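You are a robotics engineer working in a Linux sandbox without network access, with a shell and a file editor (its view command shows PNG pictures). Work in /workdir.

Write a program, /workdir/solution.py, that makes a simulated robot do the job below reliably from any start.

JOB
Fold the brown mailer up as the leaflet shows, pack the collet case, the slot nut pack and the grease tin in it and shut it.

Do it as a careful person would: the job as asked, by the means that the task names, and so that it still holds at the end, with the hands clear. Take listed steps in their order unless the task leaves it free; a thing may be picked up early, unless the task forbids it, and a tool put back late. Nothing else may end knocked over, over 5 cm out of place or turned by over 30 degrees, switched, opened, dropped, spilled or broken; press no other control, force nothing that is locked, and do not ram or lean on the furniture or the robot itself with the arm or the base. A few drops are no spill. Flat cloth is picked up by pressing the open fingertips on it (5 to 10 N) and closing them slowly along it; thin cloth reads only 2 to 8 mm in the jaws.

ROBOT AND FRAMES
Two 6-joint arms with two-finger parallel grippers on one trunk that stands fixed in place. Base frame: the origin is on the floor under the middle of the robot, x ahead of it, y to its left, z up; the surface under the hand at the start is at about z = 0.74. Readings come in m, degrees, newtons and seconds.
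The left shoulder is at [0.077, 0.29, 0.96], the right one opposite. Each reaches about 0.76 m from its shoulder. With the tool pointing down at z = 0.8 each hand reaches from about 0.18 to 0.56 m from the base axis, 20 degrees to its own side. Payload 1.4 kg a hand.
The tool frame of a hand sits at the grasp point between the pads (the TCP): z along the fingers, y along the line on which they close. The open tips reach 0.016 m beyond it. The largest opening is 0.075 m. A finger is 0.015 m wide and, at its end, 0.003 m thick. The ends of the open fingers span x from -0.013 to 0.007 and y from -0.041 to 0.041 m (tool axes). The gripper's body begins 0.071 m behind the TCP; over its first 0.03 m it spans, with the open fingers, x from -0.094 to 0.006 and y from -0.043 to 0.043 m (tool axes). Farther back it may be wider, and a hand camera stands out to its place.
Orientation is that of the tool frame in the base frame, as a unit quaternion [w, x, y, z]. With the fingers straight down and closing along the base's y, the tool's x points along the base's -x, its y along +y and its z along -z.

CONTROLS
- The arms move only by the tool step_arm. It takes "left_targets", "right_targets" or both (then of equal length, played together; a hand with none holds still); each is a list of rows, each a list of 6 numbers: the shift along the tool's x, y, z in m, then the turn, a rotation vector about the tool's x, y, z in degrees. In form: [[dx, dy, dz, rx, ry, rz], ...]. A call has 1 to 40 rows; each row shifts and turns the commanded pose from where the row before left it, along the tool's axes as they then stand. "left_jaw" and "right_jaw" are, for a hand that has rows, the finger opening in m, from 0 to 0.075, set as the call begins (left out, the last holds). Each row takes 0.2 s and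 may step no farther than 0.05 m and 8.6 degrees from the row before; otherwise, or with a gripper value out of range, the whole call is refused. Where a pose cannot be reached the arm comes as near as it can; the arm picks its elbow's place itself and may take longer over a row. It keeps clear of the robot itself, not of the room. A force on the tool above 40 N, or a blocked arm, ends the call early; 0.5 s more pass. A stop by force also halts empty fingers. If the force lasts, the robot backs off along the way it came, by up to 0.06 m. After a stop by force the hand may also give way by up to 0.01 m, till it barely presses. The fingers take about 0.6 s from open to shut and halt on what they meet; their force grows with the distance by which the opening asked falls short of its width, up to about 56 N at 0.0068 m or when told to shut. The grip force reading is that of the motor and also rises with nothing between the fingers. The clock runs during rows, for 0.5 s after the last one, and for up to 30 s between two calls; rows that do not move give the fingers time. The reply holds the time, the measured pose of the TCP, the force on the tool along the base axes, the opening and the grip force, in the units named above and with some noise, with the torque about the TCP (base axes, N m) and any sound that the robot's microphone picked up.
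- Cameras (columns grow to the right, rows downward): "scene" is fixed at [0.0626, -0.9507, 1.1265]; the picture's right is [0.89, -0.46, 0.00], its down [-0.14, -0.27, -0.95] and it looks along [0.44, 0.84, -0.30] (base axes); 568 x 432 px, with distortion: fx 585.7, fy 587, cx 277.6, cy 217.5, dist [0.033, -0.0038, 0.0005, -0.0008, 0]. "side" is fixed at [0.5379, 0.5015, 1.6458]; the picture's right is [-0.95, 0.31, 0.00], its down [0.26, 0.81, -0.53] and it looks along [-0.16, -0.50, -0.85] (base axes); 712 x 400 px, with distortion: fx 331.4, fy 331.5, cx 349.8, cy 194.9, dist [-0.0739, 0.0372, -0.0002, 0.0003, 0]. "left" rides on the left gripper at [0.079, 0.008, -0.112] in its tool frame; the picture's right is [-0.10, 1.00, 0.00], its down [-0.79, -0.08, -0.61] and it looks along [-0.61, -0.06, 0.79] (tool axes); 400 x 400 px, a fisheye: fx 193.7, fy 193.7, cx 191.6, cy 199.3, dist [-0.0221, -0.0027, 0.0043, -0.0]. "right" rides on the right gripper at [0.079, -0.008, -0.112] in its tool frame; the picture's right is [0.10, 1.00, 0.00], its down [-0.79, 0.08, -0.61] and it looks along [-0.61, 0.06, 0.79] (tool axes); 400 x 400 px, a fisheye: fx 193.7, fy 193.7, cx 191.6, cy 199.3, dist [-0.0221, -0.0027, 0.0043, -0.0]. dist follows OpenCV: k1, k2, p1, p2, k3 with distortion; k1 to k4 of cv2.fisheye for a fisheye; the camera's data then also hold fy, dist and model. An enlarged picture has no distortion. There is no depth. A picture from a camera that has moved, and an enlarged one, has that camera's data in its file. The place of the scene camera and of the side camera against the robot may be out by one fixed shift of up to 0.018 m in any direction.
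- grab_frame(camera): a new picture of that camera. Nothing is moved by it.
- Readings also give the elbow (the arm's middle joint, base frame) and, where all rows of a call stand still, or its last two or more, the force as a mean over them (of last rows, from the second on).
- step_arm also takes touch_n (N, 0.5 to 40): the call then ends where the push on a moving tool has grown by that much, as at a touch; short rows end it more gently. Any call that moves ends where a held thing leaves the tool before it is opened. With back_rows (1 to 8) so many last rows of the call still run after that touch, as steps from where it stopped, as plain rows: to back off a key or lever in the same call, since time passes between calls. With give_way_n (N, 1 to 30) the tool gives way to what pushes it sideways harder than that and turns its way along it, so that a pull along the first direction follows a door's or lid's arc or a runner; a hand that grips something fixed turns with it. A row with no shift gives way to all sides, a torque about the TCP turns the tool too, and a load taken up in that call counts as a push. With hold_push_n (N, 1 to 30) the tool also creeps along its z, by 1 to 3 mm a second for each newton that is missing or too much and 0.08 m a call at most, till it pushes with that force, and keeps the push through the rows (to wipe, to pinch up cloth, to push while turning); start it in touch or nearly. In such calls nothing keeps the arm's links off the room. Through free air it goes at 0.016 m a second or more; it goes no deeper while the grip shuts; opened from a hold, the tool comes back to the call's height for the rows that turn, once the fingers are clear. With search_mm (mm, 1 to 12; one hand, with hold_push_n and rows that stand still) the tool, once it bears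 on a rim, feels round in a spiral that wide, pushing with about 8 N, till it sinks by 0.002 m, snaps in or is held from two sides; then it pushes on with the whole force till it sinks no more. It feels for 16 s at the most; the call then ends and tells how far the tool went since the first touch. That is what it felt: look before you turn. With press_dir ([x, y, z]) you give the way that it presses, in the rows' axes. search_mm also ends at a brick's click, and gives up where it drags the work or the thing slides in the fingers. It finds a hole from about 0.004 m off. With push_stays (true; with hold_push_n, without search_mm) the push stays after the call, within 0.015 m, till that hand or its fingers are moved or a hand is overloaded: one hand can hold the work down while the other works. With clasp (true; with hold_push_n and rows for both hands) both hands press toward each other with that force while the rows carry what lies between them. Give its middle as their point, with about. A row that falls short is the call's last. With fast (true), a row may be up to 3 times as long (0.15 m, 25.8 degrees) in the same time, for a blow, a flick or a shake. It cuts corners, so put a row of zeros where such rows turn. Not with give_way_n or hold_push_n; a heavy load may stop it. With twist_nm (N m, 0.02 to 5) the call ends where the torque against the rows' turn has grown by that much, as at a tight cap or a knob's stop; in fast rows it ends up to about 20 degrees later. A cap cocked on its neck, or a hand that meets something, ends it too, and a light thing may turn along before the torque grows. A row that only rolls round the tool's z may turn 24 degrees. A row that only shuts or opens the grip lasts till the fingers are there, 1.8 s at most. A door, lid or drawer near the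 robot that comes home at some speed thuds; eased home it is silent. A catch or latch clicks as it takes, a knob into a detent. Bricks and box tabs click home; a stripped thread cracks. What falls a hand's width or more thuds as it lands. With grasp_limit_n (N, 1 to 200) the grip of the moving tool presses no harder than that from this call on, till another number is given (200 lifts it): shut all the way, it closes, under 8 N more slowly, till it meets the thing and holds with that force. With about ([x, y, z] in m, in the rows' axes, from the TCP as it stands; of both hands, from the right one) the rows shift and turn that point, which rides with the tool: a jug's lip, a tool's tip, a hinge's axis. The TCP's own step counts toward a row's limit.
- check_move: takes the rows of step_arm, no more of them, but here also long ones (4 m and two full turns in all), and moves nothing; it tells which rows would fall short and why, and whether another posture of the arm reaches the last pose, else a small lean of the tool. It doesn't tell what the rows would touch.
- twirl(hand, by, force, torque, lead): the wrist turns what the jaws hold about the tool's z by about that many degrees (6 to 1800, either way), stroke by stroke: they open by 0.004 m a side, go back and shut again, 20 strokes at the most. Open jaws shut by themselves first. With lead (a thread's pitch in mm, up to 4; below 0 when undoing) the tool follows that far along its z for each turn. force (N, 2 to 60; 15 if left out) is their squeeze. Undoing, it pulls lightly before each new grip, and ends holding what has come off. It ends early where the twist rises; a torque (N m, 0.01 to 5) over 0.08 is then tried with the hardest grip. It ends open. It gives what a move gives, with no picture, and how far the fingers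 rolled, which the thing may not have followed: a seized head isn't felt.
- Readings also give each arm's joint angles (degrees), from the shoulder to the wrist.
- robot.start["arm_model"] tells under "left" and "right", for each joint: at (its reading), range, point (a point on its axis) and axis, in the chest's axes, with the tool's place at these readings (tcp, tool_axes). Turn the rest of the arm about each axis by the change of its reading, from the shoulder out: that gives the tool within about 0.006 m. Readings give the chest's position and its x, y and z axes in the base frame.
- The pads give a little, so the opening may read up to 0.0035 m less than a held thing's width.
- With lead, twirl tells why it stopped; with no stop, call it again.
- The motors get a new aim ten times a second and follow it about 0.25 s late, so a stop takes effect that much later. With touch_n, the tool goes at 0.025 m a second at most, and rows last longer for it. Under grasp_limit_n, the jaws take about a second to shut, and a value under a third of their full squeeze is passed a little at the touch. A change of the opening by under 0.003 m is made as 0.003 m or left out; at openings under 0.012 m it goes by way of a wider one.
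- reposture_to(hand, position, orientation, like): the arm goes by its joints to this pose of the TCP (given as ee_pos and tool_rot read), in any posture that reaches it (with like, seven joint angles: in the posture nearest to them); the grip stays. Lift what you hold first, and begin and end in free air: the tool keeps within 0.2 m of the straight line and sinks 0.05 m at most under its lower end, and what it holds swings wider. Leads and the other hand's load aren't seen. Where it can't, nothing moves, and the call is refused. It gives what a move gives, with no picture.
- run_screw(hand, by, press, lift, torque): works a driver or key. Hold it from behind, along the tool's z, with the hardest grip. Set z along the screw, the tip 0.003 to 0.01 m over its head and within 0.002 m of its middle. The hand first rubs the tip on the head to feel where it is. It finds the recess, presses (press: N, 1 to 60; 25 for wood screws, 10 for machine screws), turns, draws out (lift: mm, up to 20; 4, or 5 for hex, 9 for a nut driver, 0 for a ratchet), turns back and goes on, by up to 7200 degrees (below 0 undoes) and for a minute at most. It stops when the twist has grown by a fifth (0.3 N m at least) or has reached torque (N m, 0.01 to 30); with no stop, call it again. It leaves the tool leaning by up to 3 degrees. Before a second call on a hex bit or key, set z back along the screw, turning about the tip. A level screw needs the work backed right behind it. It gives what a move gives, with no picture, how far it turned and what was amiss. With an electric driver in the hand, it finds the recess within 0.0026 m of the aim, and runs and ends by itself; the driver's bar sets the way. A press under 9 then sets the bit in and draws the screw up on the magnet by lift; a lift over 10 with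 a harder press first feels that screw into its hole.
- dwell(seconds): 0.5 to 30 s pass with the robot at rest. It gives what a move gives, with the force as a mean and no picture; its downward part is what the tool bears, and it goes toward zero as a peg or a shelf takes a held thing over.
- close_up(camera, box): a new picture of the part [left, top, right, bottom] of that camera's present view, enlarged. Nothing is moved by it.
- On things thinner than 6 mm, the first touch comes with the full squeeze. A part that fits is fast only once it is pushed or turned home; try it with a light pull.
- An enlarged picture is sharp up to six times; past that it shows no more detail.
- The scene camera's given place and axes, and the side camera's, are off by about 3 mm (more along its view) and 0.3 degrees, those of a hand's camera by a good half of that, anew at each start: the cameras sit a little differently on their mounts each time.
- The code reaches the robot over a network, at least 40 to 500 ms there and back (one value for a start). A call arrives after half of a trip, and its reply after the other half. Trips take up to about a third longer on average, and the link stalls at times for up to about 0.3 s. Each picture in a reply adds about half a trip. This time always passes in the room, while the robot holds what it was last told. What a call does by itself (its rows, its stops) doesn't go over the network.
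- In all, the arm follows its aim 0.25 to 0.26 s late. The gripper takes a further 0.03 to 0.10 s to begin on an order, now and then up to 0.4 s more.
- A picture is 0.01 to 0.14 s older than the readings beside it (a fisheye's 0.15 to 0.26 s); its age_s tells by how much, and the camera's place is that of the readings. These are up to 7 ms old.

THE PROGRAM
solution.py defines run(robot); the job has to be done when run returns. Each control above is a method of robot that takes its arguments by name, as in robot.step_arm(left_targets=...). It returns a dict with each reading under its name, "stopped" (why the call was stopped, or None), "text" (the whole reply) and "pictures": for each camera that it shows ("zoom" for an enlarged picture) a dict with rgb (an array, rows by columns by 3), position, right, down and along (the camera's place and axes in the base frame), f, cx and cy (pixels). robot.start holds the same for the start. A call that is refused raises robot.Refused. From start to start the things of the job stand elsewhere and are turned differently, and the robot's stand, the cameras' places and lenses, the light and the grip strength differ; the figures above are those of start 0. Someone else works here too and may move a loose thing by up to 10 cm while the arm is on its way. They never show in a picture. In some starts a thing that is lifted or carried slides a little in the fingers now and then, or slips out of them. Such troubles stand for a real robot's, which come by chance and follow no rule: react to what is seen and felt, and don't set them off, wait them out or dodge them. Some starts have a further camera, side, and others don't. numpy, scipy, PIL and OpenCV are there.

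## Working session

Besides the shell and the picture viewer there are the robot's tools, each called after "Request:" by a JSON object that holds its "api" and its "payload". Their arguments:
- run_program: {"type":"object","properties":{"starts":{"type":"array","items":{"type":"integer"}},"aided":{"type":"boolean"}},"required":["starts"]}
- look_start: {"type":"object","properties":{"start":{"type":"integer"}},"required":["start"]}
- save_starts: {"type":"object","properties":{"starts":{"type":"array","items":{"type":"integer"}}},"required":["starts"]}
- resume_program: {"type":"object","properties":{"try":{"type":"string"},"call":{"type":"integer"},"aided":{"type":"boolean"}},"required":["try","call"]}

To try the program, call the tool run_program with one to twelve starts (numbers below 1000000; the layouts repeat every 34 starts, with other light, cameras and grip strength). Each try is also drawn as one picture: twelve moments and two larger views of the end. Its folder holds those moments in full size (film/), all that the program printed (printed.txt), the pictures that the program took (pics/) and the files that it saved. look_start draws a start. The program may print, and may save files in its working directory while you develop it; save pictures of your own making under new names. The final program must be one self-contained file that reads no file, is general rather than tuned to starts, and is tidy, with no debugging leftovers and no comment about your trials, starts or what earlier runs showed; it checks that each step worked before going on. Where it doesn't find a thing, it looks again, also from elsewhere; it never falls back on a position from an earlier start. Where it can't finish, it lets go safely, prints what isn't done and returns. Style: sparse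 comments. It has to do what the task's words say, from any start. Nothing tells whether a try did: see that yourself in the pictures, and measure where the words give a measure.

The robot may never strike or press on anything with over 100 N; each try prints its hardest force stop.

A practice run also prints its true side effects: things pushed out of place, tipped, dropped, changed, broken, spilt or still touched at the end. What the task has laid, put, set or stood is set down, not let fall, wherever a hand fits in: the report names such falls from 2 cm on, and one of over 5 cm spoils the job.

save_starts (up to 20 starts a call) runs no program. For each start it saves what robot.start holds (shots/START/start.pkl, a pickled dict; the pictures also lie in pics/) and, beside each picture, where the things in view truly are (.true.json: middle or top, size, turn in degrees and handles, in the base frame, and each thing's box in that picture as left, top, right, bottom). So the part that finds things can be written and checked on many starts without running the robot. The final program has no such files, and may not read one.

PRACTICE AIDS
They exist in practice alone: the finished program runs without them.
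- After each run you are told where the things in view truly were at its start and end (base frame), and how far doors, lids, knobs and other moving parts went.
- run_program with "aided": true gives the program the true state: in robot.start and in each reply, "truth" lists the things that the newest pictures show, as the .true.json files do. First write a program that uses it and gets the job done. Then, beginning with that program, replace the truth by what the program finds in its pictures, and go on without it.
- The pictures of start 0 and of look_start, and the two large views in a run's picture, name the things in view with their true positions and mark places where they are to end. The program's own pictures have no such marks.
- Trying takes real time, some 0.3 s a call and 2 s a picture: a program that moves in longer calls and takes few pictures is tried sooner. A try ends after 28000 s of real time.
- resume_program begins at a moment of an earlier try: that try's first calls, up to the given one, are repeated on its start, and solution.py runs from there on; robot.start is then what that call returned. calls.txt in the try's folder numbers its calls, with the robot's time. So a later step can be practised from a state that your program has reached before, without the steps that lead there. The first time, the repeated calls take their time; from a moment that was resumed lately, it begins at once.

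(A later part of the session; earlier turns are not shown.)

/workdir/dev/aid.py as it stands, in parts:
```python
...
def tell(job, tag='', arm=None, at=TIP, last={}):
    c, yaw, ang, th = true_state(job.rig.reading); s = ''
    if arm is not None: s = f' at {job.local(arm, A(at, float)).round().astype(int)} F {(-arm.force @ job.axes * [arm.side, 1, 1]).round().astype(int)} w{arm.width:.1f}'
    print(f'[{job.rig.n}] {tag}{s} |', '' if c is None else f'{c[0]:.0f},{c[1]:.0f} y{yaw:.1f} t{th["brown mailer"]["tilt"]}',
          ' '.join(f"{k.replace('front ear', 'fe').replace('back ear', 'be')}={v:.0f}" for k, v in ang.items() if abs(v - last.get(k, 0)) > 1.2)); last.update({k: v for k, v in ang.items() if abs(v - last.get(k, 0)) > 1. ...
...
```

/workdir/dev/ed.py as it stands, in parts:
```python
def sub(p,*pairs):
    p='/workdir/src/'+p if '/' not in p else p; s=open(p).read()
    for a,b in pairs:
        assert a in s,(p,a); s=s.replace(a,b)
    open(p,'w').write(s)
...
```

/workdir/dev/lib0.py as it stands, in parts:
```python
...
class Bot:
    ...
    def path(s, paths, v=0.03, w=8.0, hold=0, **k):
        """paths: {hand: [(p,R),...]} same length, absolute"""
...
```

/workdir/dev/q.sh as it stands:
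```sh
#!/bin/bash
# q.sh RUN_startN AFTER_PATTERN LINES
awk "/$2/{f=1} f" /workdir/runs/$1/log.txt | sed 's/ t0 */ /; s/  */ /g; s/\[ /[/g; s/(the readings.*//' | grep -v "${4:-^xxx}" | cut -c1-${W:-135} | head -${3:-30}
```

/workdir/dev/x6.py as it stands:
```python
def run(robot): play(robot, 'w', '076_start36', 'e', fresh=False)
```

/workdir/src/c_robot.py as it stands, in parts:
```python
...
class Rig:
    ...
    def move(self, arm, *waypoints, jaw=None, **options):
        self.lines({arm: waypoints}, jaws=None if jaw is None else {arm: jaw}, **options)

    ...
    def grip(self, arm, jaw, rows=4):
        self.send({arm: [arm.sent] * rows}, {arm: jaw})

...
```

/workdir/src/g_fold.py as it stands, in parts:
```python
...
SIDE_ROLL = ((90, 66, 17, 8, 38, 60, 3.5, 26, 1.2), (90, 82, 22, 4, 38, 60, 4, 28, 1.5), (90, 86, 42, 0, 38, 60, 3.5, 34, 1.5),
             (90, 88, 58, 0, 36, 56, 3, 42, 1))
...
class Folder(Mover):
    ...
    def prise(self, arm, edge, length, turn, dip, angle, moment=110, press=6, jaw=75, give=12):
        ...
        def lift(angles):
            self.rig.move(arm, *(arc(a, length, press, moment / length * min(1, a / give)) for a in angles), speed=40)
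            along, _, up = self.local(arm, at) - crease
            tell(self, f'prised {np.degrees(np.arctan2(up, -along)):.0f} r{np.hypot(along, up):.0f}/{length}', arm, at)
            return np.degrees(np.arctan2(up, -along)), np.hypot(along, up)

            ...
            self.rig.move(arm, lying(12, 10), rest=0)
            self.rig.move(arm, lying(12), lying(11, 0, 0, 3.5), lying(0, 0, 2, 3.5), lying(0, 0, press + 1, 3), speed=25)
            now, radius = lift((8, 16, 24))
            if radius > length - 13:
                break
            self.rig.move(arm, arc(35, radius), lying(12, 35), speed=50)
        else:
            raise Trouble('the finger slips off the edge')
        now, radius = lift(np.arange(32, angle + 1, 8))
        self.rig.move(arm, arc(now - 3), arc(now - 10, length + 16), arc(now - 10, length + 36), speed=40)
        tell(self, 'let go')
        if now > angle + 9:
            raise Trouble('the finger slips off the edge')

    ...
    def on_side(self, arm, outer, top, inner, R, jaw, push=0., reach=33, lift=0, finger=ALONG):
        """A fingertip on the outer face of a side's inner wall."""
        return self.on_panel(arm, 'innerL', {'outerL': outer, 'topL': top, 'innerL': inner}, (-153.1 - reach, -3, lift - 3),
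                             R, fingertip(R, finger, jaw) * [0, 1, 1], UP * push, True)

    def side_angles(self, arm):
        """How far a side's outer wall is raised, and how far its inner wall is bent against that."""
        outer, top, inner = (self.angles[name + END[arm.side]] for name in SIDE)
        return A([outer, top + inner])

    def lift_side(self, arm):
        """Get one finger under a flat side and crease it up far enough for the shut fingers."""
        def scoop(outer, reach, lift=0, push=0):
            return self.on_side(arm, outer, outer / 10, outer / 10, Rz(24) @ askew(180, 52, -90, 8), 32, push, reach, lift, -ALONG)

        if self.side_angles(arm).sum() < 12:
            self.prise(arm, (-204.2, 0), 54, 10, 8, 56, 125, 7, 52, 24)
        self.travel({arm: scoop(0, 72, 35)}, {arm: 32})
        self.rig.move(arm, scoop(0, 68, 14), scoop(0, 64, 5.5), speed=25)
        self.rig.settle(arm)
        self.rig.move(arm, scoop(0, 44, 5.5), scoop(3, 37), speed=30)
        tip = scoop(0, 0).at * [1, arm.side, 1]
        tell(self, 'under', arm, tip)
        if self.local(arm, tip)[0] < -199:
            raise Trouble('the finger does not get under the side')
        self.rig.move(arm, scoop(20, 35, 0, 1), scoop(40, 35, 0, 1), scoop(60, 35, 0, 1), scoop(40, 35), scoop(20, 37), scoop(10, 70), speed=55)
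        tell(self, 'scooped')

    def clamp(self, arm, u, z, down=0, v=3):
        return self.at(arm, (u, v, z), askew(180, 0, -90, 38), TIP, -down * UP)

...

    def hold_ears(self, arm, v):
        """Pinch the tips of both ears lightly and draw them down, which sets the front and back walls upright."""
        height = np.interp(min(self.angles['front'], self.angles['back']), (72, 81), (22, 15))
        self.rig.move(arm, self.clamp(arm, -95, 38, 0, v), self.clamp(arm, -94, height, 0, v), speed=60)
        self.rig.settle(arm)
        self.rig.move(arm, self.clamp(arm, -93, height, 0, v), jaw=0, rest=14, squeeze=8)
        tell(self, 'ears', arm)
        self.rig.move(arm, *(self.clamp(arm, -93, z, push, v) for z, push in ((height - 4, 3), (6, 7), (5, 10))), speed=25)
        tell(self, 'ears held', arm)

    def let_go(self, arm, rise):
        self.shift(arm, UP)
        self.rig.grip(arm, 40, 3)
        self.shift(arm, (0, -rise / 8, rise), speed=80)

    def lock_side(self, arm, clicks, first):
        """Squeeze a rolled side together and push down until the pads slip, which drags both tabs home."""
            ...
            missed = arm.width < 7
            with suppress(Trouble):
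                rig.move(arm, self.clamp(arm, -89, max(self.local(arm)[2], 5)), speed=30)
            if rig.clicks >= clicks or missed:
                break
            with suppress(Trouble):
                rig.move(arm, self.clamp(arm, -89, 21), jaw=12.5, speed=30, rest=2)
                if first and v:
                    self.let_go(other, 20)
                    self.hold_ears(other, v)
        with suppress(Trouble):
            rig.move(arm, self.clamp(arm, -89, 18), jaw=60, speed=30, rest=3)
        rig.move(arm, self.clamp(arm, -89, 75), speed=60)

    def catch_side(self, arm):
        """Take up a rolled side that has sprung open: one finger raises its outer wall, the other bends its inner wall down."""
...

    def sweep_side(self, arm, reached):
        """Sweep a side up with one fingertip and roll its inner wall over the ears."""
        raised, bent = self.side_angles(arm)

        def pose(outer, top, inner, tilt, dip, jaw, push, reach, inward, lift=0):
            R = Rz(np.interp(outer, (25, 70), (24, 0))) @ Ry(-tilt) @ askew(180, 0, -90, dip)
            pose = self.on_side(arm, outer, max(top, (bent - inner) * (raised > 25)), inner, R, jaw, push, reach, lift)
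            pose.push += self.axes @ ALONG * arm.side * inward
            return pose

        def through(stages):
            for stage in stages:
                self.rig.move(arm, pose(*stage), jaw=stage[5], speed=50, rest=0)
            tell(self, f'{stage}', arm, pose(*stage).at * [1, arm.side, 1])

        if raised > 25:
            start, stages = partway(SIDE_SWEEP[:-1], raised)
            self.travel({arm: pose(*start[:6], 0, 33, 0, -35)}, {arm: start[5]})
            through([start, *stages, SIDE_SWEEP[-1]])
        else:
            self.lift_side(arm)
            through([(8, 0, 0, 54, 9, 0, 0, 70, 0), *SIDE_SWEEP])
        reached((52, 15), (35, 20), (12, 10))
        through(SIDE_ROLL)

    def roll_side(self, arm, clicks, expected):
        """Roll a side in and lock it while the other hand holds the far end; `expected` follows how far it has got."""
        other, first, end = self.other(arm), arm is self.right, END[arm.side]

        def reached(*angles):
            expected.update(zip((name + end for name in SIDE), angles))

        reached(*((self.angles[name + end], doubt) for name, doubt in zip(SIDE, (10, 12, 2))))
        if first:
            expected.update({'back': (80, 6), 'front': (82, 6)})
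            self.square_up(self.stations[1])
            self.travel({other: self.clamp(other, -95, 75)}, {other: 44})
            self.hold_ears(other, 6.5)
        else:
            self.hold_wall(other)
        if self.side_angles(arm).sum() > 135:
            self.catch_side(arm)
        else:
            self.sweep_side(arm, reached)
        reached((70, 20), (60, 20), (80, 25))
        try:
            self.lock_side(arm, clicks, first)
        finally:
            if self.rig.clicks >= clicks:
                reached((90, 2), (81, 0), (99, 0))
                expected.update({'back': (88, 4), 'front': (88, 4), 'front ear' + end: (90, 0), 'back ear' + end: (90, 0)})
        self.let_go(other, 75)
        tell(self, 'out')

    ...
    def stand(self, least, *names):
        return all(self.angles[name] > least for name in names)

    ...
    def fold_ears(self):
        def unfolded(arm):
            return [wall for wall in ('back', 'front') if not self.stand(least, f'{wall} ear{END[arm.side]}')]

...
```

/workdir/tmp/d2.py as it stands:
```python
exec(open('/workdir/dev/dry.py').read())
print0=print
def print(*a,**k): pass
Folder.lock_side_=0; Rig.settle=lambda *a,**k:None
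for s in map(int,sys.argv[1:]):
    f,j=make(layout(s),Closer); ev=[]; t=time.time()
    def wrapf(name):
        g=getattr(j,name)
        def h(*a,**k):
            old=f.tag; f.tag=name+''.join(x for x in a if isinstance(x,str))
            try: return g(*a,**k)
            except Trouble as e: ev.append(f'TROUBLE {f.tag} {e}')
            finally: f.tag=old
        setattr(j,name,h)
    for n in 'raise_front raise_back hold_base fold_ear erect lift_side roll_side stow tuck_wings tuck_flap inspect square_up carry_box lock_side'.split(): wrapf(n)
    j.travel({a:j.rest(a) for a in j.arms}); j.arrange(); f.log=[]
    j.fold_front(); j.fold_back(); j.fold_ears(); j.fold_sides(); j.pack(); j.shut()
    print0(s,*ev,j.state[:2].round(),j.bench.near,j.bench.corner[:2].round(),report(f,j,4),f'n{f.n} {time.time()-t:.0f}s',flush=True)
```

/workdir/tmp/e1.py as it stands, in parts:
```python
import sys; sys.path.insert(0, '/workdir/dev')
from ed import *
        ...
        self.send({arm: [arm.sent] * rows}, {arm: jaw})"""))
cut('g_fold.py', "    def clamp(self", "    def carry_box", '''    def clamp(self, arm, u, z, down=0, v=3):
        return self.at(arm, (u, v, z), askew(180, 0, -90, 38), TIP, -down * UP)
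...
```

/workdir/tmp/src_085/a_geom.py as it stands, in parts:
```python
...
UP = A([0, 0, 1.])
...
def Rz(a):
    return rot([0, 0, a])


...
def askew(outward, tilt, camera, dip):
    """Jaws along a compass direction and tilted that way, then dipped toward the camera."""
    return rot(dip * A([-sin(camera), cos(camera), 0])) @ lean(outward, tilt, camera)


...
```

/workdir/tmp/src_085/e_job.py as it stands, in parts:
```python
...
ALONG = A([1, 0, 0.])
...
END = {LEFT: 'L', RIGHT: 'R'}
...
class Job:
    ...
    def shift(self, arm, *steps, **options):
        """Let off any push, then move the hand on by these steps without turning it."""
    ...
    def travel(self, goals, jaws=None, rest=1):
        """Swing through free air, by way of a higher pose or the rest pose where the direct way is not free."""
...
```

View /workdir/runs/091_start36/film.png

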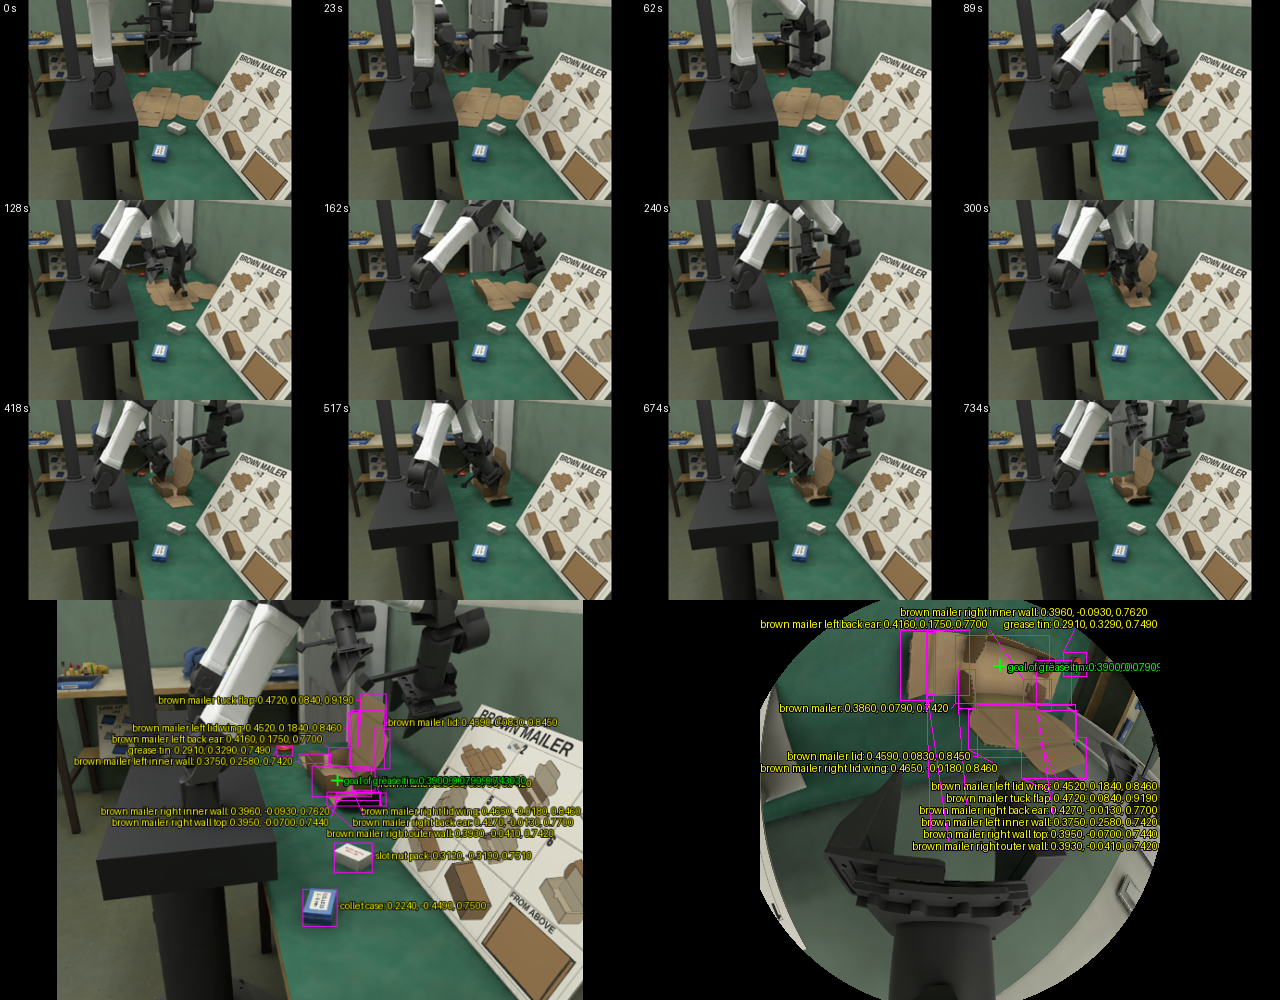

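```bash
cd /workdir && python3 - <<'EOF'
import sys; sys.path.insert(0, '/workdir/dev')
from ed import *
sub('g_fold.py',
("""        now, radius = lift(np.arange(32, angle + 1, 8))
""", """        now, radius = lift(np.arange(32, angle + 1, 8))
        if angle - 16 < now < angle - 3:
            now, radius = lift([2 * angle - now])
"""),
("""            return self.on_side(arm, outer, outer / 10, outer / 10, Rz(24) @ askew(180, 52, -90, 8), 32, push, reach, lift, -ALONG)

        if self.side_angles(arm).sum() < 12:
""", """            top = max(outer / 10, bent * (outer > 10))
            return self.on_side(arm, outer, top, outer / 10, Rz(24) @ askew(180, 52, -90, 8), 32, push, reach, lift, -ALONG)

        raised, bent = self.side_angles(arm)
        if raised + bent < 14:
"""),
("scoop(0, 64, 5.5), speed=25)", "scoop(0, 64, 6.5), speed=25)"), ("scoop(0, 44, 5.5), scoop(3, 37)", "scoop(0, 44, 6.5), scoop(3, 37, 1)"),
("(bent - inner) * (raised > 25))", "(bent - inner) * (outer > 20))"),
("""        reached((52, 15), (35, 20), (12, 10))
        through(SIDE_ROLL)
""", """        reached((52, 15), (35, 20), (12, 10))
        half_way()
        through(SIDE_ROLL)
"""),
("def sweep_side(self, arm, reached):", "def sweep_side(self, arm, reached, half_way):"),
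("""        self.rig.move(arm, self.clamp(arm, -95, 38, 0, v), self.clamp(arm, -94, height, 0, v), speed=60)
""", """        self.let_go(arm, 0)
        self.rig.move(arm, self.clamp(arm, -95, 32, 0, v), self.clamp(arm, -94, height, 0, v), speed=60)
"""),
("""                    self.let_go(other, 20)
""", ""),
("""        self.shift(arm, UP)
        self.rig.grip(arm, 40, 3)
        self.shift(arm, (0, -rise / 8, rise), speed=80)
""", """        self.shift(arm, UP)
        self.rig.grip(arm, 44, 3)
        if rise:
            self.shift(arm, (0, -rise / 8, rise), speed=80)
"""),
("""            self.travel({other: self.clamp(other, -95, 75)}, {other: 44})
            self.hold_ears(other, 6.5)
""", """            self.straddle(other)
"""),
("""            self.catch_side(arm)
        else:
            self.sweep_side(arm, reached)
""", """            self.catch_side(arm)
            set_walls()
        else:
            self.sweep_side(arm, reached, set_walls)
"""),
("""        reached(*((self.angles[name + end], doubt)""", """        def set_walls():
            if first:
                self.hold_ears(other, 6.5)

        reached(*((self.angles[name + end], doubt)"""),
("""    def hold_ears(self""", '''    def straddle(self, arm):
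        """Bear on the card with open fingers, one on either side of a pair of ears."""
        self.travel({arm: self.clamp(arm, -95, 75, 0, 6)}, {arm: 44})
        self.rig.move(arm, self.clamp(arm, -95, 16, 0, 6), speed=60, rest=0)
        self.rig.move(arm, *(self.clamp(arm, -95, 6, push, 6) for push in (0, 3, 11)), speed=25)
        tell(self, 'straddle', arm)

    def hold_ears(self'''))
EOF
dev/b.sh dev/x6.py
```

```text
ok
```

Request:
{"api": "resume_program", "payload": {"try": "076_start36", "call": 173, "aided": true}}

```text
start 36: the program ran to its end; ended at 630 s after 127 calls; force stops 0; side effects: none; picture: runs/092_start36/film.png
truly, at the start (base frame, m): brown mailer middle [0.283, -0.072, 0.741], turned -112.0 degrees; collet case middle [0.224, -0.449, 0.75], turned -112.0 degrees; brown mailer inside top [0.287, -0.074, 0.743], turned -112.0 degrees; slot nut pack middle [0.312, -0.319, 0.751], turned -54.0 degrees; grease tin middle [0.291, 0.329, 0.749], turned 121.0 degrees; brown mailer left front ear middle [0.252, 0.063, 0.741], turned to -0.0 degrees (shut 90.0, open 0.0); brown mailer left outer wall middle [0.328, 0.039, 0.741], turned to -0.0 degrees (shut 90.0, open 0.0); brown mailer left wall top middle [0.339, 0.067, 0.741], turned to 0.0 degrees (shut 90.0, open 0.0); brown mailer front wall middle [0.209, -0.042, 0.741], turned to 0.0 degrees (shut 90.0, open 0.0); brown mailer left inner wall middle [0.35, 0.094, 0.741], turned to 0.0 degrees (shut 90.0, open 0.0); brown mailer left back ear middle [0.399, 0.004, 0.741], turned to 0.0 degrees (shut 90.0, open 0.0); brown mailer back wall middle [0.358, -0.102, 0.741], turned to -0.0 degrees (shut 90.0, open 0.0); brown mailer right inner wall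 middle [0.217, -0.238, 0.741], turned to 0.0 degrees (shut 90.0, open 0.0); brown mailer right back ear middle [0.315, -0.207, 0.741], turned to 0.0 degrees (shut 90.0, open 0.0); brown mailer right wall top middle [0.227, -0.211, 0.741], turned to 0.0 degrees (shut 90.0, open 0.0); brown mailer right outer wall middle [0.239, -0.184, 0.741], turned to -0.0 degrees (shut 90.0, open 0.0)
truly, at the end (base frame, m): brown mailer middle [0.4, 0.04, 0.741], turned -89.0 degrees; collet case middle [0.224, -0.449, 0.75], turned -112.0 degrees; brown mailer inside top [0.404, 0.04, 0.743], turned -89.0 degrees; slot nut pack middle [0.312, -0.319, 0.751], turned -54.0 degrees; grease tin middle [0.291, 0.329, 0.749], turned 121.0 degrees; brown mailer left lid wing middle [0.453, 0.142, 0.848], turned to 1.6 degrees (shut 90.0, open 0.0); brown mailer right lid wing middle [0.457, -0.061, 0.848], turned to 0.3 degrees (shut 90.0, open 0.0); brown mailer left wall top middle [0.398, 0.13, 0.795], turned to 81.6 degrees (shut 90.0, open 0.0); brown mailer right wall top middle [0.401, -0.05, 0.795], turned to 80.9 degrees (shut 90.0, open 0.0); brown mailer tuck flap middle [0.456, 0.041, 0.922], turned to 0.1 degrees (shut 90.0, open 0.0); brown mailer left back ear middle [0.429, 0.13, 0.767], turned to 89.5 degrees (shut 90.0, open 0.0); brown mailer right back ear middle [0.432, -0.05, 0.767], turned to 89.5 degrees (shut 90.0, open 0.0); brown mailer left outer wall middle [0.398, 0.133, 0.768], turned to 89.5 degrees (shut 90.0, open 0.0); brown mailer right outer wall middle [0.401, -0.054, 0.768], turned to 89.5 degrees (shut 90.0, open 0.0); brown mailer left inner wall middle [0.398, 0.126, 0.769], turned to 97.6 degrees (shut 90.0, open 0.0); brown mailer right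 inner wall middle [0.401, -0.047, 0.77], turned to 98.2 degrees (shut 90.0, open 0.0)
truly, parts that move: brown mailer left front ear turns from 90 (shut) to 0 (open) degrees: -0 at the start, -0 to 90 on the way, 89.5 at the end; brown mailer left outer wall turns from 90 (shut) to 0 (open) degrees: -0 at the start, -0.1 to 90.5 on the way, 89.5 at the end; brown mailer left wall top turns from 90 (shut) to 0 (open) degrees: 0 at the start, 0 to 98.4 on the way, 81.6 at the end; brown mailer front wall turns from 90 (shut) to 0 (open) degrees: 0 at the start, 0 to 89.5 on the way, 89.2 at the end; brown mailer left inner wall turns from 90 (shut) to 0 (open) degrees: 0 at the start, 0 to 110.3 on the way, 97.6 at the end; brown mailer left back ear turns from 90 (shut) to 0 (open) degrees: 0 at the start, 0 to 90 on the way, 89.5 at the end; brown mailer back wall turns from 90 (shut) to 0 (open) degrees: -0 at the start, -0 to 90.7 on the way, 89 at the end; brown mailer right inner wall turns from 90 (shut) to 0 (open) degrees: 0 at the start, 0 to 111.5 on the way, 98.2 at the end
[283] seen [375.4  70.1 -86.5] err [-7.6 -4.9 -1.1] 
[300] seen [391.3  34.4 -90.1] err [-8.7 -5.6 -1. ] 
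== saved w at call 300 t=629
```

```bash
cd /workdir && dev/q.sh 092_start36 . 50 'prised 2'
```

```text
[177] straddle at [-96 3 3] F [0 0 -12] w43.9 | 383,74 y-85.2 front=82 back=80 feL=86 beL=80 wingL=3 feR=84
[182] prised 49 r53/54 at [-185 -7 40] F [6 0 0] w52.3 | 383,75 y-85.5 outerR=2 topR=28 innerR=15
[183] prised 60 r49/54 at [-175 -8 42] F [3 0 -1] w52.3 | 383,75 y-85.5 outerR=3 topR=42 innerR=14
[184] let go | 383,75 y-85.5 outerR=0 topR=17 innerR=2
[190] under at [-192 -6 7] F [0 1 0] w31.9 | 383,75 y-85.5 
[191] scooped | 383,75 y-85.4 outerR=18
[198] (90, 38, 17, 12, 38, 50, 3, 28, 0) at [-62 -8 82] F [1 1 -1] w49.9 | 383,75 y-85.4 back=77 feR=90 beR=92 outerR=90 topR=43 innerR
[206] ears at [-91 8 18] F [0 0 0] w2.6 | 383,75 y-85.4 feL=88 beL=88
[207] ears held at [-93 3 3] F [0 1 -13] w3.1 | 383,75 y-85.4 front=89 back=91 feL=87 beL=87 beR=90 innerR=11
[211] (90, 88, 58, 0, 36, 56, 3, 42, 1) at [-64 -5 23] F [0 3 -2] w56.2 | 383,75 y-85.4 outerR=88 topR=98 innerR=48
[213] shut 27.6 at [-91 2 25] F [-1 -1 0] w8.6 | 383,75 y-85.2 outerR=90 topR=68 innerR=112
[215] eased 21.4 at [-90 2 25] F [-1 -1 0] w8.9 | 383,75 y-85.2 
[217] eased 34.8 at [-90 2 25] F [-1 0 0] w8.9 | 383,75 y-85.3 topR=76 innerR=104
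[219] eased 12.6 at [-90 2 24] F [-1 0 0] w9.1 | 383,75 y-85.3 
[220] slid 10 at [-90 -1 21] F [0 -1 -8] w9.1 | 383,75 y-85.3 
 [221] text: heard: click, click
[221] slid 14 at [-90 -3 19] F [0 0 -15] w9.1 | 383,75 y-85.3 topR=80 innerR=100
[228] out | 382,76 y-85.5 beL=80
[235] seen [374.7 71.7 -86.3] err [-7.3 -4.3 -1.2] 
[241] wall held at [-91 -1 14] F [-2 -1 -12] w8.6 | 382,75 y-85.1 
[246] prised 59 r49/54 at [-176 -3 42] F [4 1 0] w51.8 | 382,75 y-85.5 topL=37 innerL=16
[247] let go | 383,75 y-85.5 topL=14 innerL=3
[251] under at [-190 -4 4] F [0 0 0] w31.7 | 383,75 y-85.4 outerL=0
[252] scooped | 383,75 y-85.4 back=89 outerL=16
[259] (90, 38, 17, 12, 38, 50, 3, 28, 0) at [-65 -5 78] F [2 0 -3] w49.9 | 383,75 y-85.4 feL=90 beL=90 outerL=90 topL=41 innerL=14
[263] (90, 88, 58, 0, 36, 56, 3, 42, 1) at [-62 -2 22] F [-1 1 -3] w55.9 | 383,75 y-85.4 outerL=88 topL=98 innerL=48
[265] shut 32.7 at [-88 4 22] F [-2 -2 3] w8.9 | 383,75 y-85.4 outerL=90 topL=70 innerL=110
[267] eased 11.7 at [-88 3 22] F [0 0 0] w9.1 | 383,75 y-85.4 
[268] slid 10 at [-88 2 20] F [-1 -2 -7] w9.1 | 383,75 y-85.4 
 [269] text: heard: click, click
[269] slid 14 at [-89 1 18] F [1 1 -17] w9.1 | 383,75 y-85.4 topL=81 innerL=100
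[276] out | 383,75 y-85.4 innerL=98 innerR=98
[283] seen [375.4 70.1 -86.5] err [-7.6 -4.9 -1.1] 
[300] seen [391.3 34.4 -90.1] err [-8.7 -5.6 -1. ] 
== saved w at call 300 t=629
```

```bash
cd /workdir && python3 - <<'EOF'
import sys; sys.path.insert(0, '/workdir/dev')
from ed import *
sub('g_fold.py', ("if not self.stand(least, f'{wall} ear{END[arm.side]}')]", "if not self.stand(least - 4 * (wall == 'front'), f'{wall} ear{END[arm.side]}')]"))
EOF
python3 tmp/d2.py 9 2>&1 | tail -3; dev/b.sh dev/x4.py
```

```text
9 [392.  34.] 250 [ 515. -210.] tuck_flap:plateL=15 n302 3s
ok
```

Request:
{"api": "run_program", "payload": {"starts": [68,69,72,76,82,83,84,85,91,93,96,99], "aided": true}}

```text
start 68: the program ran to its end; ended at 1015 s after 529 calls; force stops 1, the hardest at 40 N; side effects: none; picture: runs/093_start68/film.png
truly, at the start (base frame, m): brown mailer middle [0.486, 0.077, 0.741], turned 42.0 degrees; collet case middle [0.41, -0.392, 0.75], turned -61.0 degrees; brown mailer inside top [0.483, 0.08, 0.743], turned 42.0 degrees; slot nut pack middle [0.381, -0.187, 0.751], turned 89.0 degrees; grease tin middle [0.581, 0.349, 0.749], turned -111.0 degrees; brown mailer left lid wing middle [0.303, 0.128, 0.741], turned to 0.0 degrees (shut 90.0, open 0.0); brown mailer left back ear middle [0.349, 0.059, 0.741], turned to 0.0 degrees (shut 90.0, open 0.0); brown mailer lid middle [0.379, 0.195, 0.741], turned to -0.0 degrees (shut 90.0, open 0.0); brown mailer tuck flap middle [0.328, 0.251, 0.741], turned to -0.0 degrees (shut 90.0, open 0.0); brown mailer left inner wall middle [0.354, -0.043, 0.741], turned to 0.0 degrees (shut 90.0, open 0.0); brown mailer back wall middle [0.432, 0.137, 0.741], turned to -0.0 degrees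 (shut 90.0, open 0.0); brown mailer left wall top middle [0.375, -0.024, 0.741], turned to 0.0 degrees (shut 90.0, open 0.0); brown mailer left outer wall middle [0.398, -0.003, 0.741], turned to -0.0 degrees (shut 90.0, open 0.0); brown mailer left front ear middle [0.456, -0.058, 0.741], turned to -0.0 degrees (shut 90.0, open 0.0); brown mailer right lid wing middle [0.453, 0.264, 0.741], turned to 0.0 degrees (shut 90.0, open 0.0); brown mailer right back ear middle [0.517, 0.212, 0.741], turned to 0.0 degrees (shut 90.0, open 0.0)
truly, at the end (base frame, m): brown mailer middle [0.386, 0.032, 0.741], turned -87.0 degrees; collet case middle [0.384, -0.018, 0.753], turned 8.0 degrees; brown mailer inside top [0.39, 0.032, 0.743], turned -87.0 degrees; slot nut pack middle [0.38, 0.079, 0.754], turned 2.0 degrees; grease tin middle [0.38, 0.025, 0.752], turned -116.0 degrees; brown mailer left wall top middle [0.381, 0.122, 0.795], turned to 80.5 degrees (shut 90.0, open 0.0); brown mailer right wall top middle [0.391, -0.058, 0.795], turned to 81.7 degrees (shut 90.0, open 0.0); brown mailer left back ear middle [0.411, 0.123, 0.766], turned to 89.5 degrees (shut 90.0, open 0.0); brown mailer right back ear middle [0.421, -0.056, 0.766], turned to 89.5 degrees (shut 90.0, open 0.0); brown mailer left outer wall middle [0.381, 0.125, 0.768], turned to 89.5 degrees (shut 90.0, open 0.0); brown mailer left lid wing middle [0.382, 0.114, 0.773], turned to 88.8 degrees (shut 90.0, open 0.0); brown mailer right outer wall middle [0.391, -0.061, 0.768], turned to 89.5 degrees (shut 90.0, open 0.0); brown mailer left inner wall middle [0.381, 0.118, 0.77], turned to 98.7 degrees (shut 90.0, open 0.0); brown mailer right lid wing middle [0.39, -0.05, 0.773], turned to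 88.8 degrees (shut 90.0, open 0.0); brown mailer right inner wall middle [0.391, -0.054, 0.769], turned to 97.4 degrees (shut 90.0, open 0.0); brown mailer left front ear middle [0.35, 0.12, 0.767], turned to 89.5 degrees (shut 90.0, open 0.0)
truly, parts that move: brown mailer left lid wing turns from 90 (shut) to 0 (open) degrees: 0 at the start, -6.2 to 89.6 on the way, 88.8 at the end; brown mailer left back ear turns from 90 (shut) to 0 (open) degrees: 0 at the start, -4.5 to 133.4 on the way, 89.5 at the end; brown mailer lid turns from 90 (shut) to 0 (open) degrees: -0 at the start, -0.4 to 91.2 on the way, 91.2 at the end; brown mailer tuck flap turns from 90 (shut) to 0 (open) degrees: -0 at the start, -0 to 115.4 on the way, 88.4 at the end; brown mailer left inner wall turns from 90 (shut) to 0 (open) degrees: 0 at the start, -0.1 to 108.6 on the way, 98.7 at the end; brown mailer back wall turns from 90 (shut) to 0 (open) degrees: -0 at the start, -0 to 91.4 on the way, 91.4 at the end; brown mailer left wall top turns from 90 (shut) to 0 (open) degrees: 0 at the start, -0.2 to 98.2 on the way, 80.5 at the end; brown mailer left outer wall turns from 90 (shut) to 0 (open) degrees: -0 at the start, -0 to 90.5 on the way, 89.5 at the end
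[526] off | 386,32 y-86.9 t0 
[529] seen [390.   17.8 -89.3] err [  4.  -14.2  -2.4] lid=91/83
== saved z at call 529 t=1014

start 69: the program ran to its end; ended at 899 s after 433 calls; force stops 0; side effects: none; picture: runs/093_start69/film.png
truly, at the start (base frame, m): brown mailer middle [0.347, -0.02, 0.741], turned -66.0 degrees; collet case middle [0.295, -0.468, 0.75], turned 141.0 degrees; brown mailer inside top [0.351, -0.019, 0.743], turned -66.0 degrees; slot nut pack middle [0.256, -0.348, 0.751], turned 100.0 degrees; grease tin middle [0.246, 0.261, 0.749], turned -39.0 degrees; brown mailer left front ear middle [0.229, 0.051, 0.741], turned to -0.0 degrees (shut 90.0, open 0.0); brown mailer front wall middle [0.274, -0.053, 0.741], turned to 0.0 degrees (shut 90.0, open 0.0); brown mailer left outer wall middle [0.298, 0.089, 0.741], turned to -0.0 degrees (shut 90.0, open 0.0); brown mailer left wall top middle [0.286, 0.117, 0.741], turned to 0.0 degrees (shut 90.0, open 0.0); brown mailer right front ear middle [0.321, -0.156, 0.741], turned to -0.0 degrees (shut 90.0, open 0.0); brown mailer left inner wall middle [0.274, 0.143, 0.741], turned to 0.0 degrees (shut 90.0, open 0.0); brown mailer left back ear middle [0.373, 0.115, 0.741], turned to 0.0 degrees (shut 90.0, open 0.0); brown mailer back wall middle [0.421, 0.012, 0.741], turned to -0.0 degrees (shut 90.0, open 0.0); brown mailer right inner wall middle [0.42, -0.184, 0.741], turned to 0.0 degrees (shut 90.0, open 0.0); brown mailer right wall top middle [0.408, -0.157, 0.741], turned to 0.0 degrees (shut 90.0, open 0.0); brown mailer right outer wall middle [0.396, -0.13, 0.741], turned to -0.0 degrees (shut 90.0, open 0.0)
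truly, at the end (base frame, m): brown mailer middle [0.403, 0.031, 0.741], turned -91.0 degrees; collet case middle [0.399, -0.021, 0.753], turned 180.0 degrees; brown mailer inside top [0.407, 0.031, 0.743], turned -91.0 degrees; slot nut pack middle [0.398, 0.088, 0.754], turned 175.0 degrees; brown mailer left wall top middle [0.405, 0.121, 0.795], turned to 80.5 degrees (shut 90.0, open 0.0); brown mailer right wall top middle [0.401, -0.059, 0.795], turned to 81.8 degrees (shut 90.0, open 0.0); brown mailer left back ear middle [0.434, 0.121, 0.766], turned to 89.5 degrees (shut 90.0, open 0.0); brown mailer right back ear middle [0.431, -0.059, 0.766], turned to 89.5 degrees (shut 90.0, open 0.0); brown mailer left outer wall middle [0.405, 0.125, 0.768], turned to 89.5 degrees (shut 90.0, open 0.0); brown mailer right outer wall middle [0.401, -0.062, 0.768], turned to 89.5 degrees (shut 90.0, open 0.0); brown mailer left lid wing middle [0.404, 0.114, 0.773], turned to 88.8 degrees (shut 90.0, open 0.0); brown mailer left inner wall middle [0.404, 0.118, 0.77], turned to 98.6 degrees (shut 90.0, open 0.0); brown mailer right lid wing middle [0.402, -0.051, 0.773], turned to 88.8 degrees (shut 90.0, open 0.0); brown mailer right inner wall middle [0.401, -0.055, 0.769], turned to 97.3 degrees (shut 90.0, open 0.0); brown mailer right front ear middle [0.371, -0.058, 0.767], turned to 89.5 degrees (shut 90.0, open 0.0); brown mailer lid middle [0.403, 0.031, 0.792], turned to 91.1 degrees (shut 90.0, open 0.0)
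truly, parts that move: brown mailer left front ear turns from 90 (shut) to 0 (open) degrees: -0 at the start, -3 to 142.5 on the way, 89.5 at the end; brown mailer front wall turns from 90 (shut) to 0 (open) degrees: 0 at the start, 0 to 139.2 on the way, 89.1 at the end; brown mailer left outer wall turns from 90 (shut) to 0 (open) degrees: -0 at the start, -0 to 90.5 on the way, 89.5 at the end; brown mailer left wall top turns from 90 (shut) to 0 (open) degrees: 0 at the start, 0 to 98.1 on the way, 80.5 at the end; brown mailer right front ear turns from 90 (shut) to 0 (open) degrees: -0 at the start, -9.5 to 144.8 on the way, 89.5 at the end; brown mailer left inner wall turns from 90 (shut) to 0 (open) degrees: 0 at the start, 0 to 109 on the way, 98.6 at the end; brown mailer left back ear turns from 90 (shut) to 0 (open) degrees: 0 at the start, -3.8 to 132.8 on the way, 89.5 at the end; brown mailer back wall turns from 90 (shut) to 0 (open) degrees: -0 at the start, -0 to 91.4 on the way, 91.4 at the end
[430] off | 403,31 y-91.2 t0 
[433] seen [397.3  34.6 -90.9] err [-5.7  3.6  0.3] lid=91/82
== saved z at call 433 t=898

start 72: the program ran to its end; ended at 1062 s after 527 calls; force stops 0; side effects: none; picture: runs/093_start72/film.png
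truly, at the start (base frame, m): brown mailer middle [0.405, 0.03, 0.741], turned 28.0 degrees; collet case middle [0.373, -0.226, 0.75], turned 2.0 degrees; brown mailer inside top [0.403, 0.033, 0.743], turned 28.0 degrees; slot nut pack middle [0.225, -0.219, 0.751], turned 157.0 degrees; grease tin middle [0.266, 0.38, 0.749], turned -174.0 degrees; brown mailer lid middle [0.33, 0.171, 0.741], turned to -0.0 degrees (shut 90.0, open 0.0); brown mailer right lid wing middle [0.418, 0.219, 0.741], turned to 0.0 degrees (shut 90.0, open 0.0); brown mailer back wall middle [0.367, 0.101, 0.741], turned to -0.0 degrees (shut 90.0, open 0.0); brown mailer tuck flap middle [0.294, 0.237, 0.741], turned to -0.0 degrees (shut 90.0, open 0.0); brown mailer right back ear middle [0.467, 0.153, 0.741], turned to 0.0 degrees (shut 90.0, open 0.0); brown mailer left lid wing middle [0.24, 0.124, 0.741], turned to 0.0 degrees (shut 90.0, open 0.0); brown mailer left inner wall middle [0.246, -0.054, 0.741], turned to 0.0 degrees (shut 90.0, open 0.0); brown mailer left back ear middle [0.267, 0.046, 0.741], turned to 0.0 degrees (shut 90.0, open 0.0); brown mailer left wall top middle [0.272, -0.041, 0.741], turned to 0.0 degrees (shut 90.0, open 0.0); brown mailer left outer wall middle [0.299, -0.027, 0.741], turned to -0.0 degrees (shut 90.0, open 0.0); brown mailer left front ear middle [0.342, -0.093, 0.741], turned to -0.0 degrees (shut 90.0, open 0.0)
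truly, at the end (base frame, m): brown mailer middle [0.411, 0.033, 0.741], turned -90.0 degrees; collet case middle [0.41, -0.019, 0.753], turned 0.0 degrees; brown mailer inside top [0.415, 0.033, 0.743], turned -90.0 degrees; slot nut pack middle [0.409, 0.09, 0.754], turned 167.0 degrees; grease tin middle [0.398, 0.036, 0.752], turned 106.0 degrees; brown mailer right wall top middle [0.41, -0.057, 0.795], turned to 83.2 degrees (shut 90.0, open 0.0); brown mailer left wall top middle [0.411, 0.123, 0.795], turned to 80.6 degrees (shut 90.0, open 0.0); brown mailer right back ear middle [0.44, -0.057, 0.766], turned to 89.5 degrees (shut 90.0, open 0.0); brown mailer right outer wall middle [0.41, -0.06, 0.768], turned to 89.5 degrees (shut 90.0, open 0.0); brown mailer left back ear middle [0.441, 0.123, 0.766], turned to 89.5 degrees (shut 90.0, open 0.0); brown mailer right lid wing middle [0.41, -0.049, 0.773], turned to 88.8 degrees (shut 90.0, open 0.0); brown mailer left outer wall middle [0.411, 0.127, 0.768], turned to 89.5 degrees (shut 90.0, open 0.0); brown mailer right inner wall middle [0.41, -0.053, 0.769], turned to 95.9 degrees (shut 90.0, open 0.0); brown mailer left lid wing middle [0.411, 0.116, 0.773], turned to 88.8 degrees (shut 90.0, open 0.0); brown mailer left inner wall middle [0.411, 0.12, 0.77], turned to 98.6 degrees (shut 90.0, open 0.0); brown mailer left front ear middle [0.38, 0.124, 0.767], turned to 89.5 degrees (shut 90.0, open 0.0)
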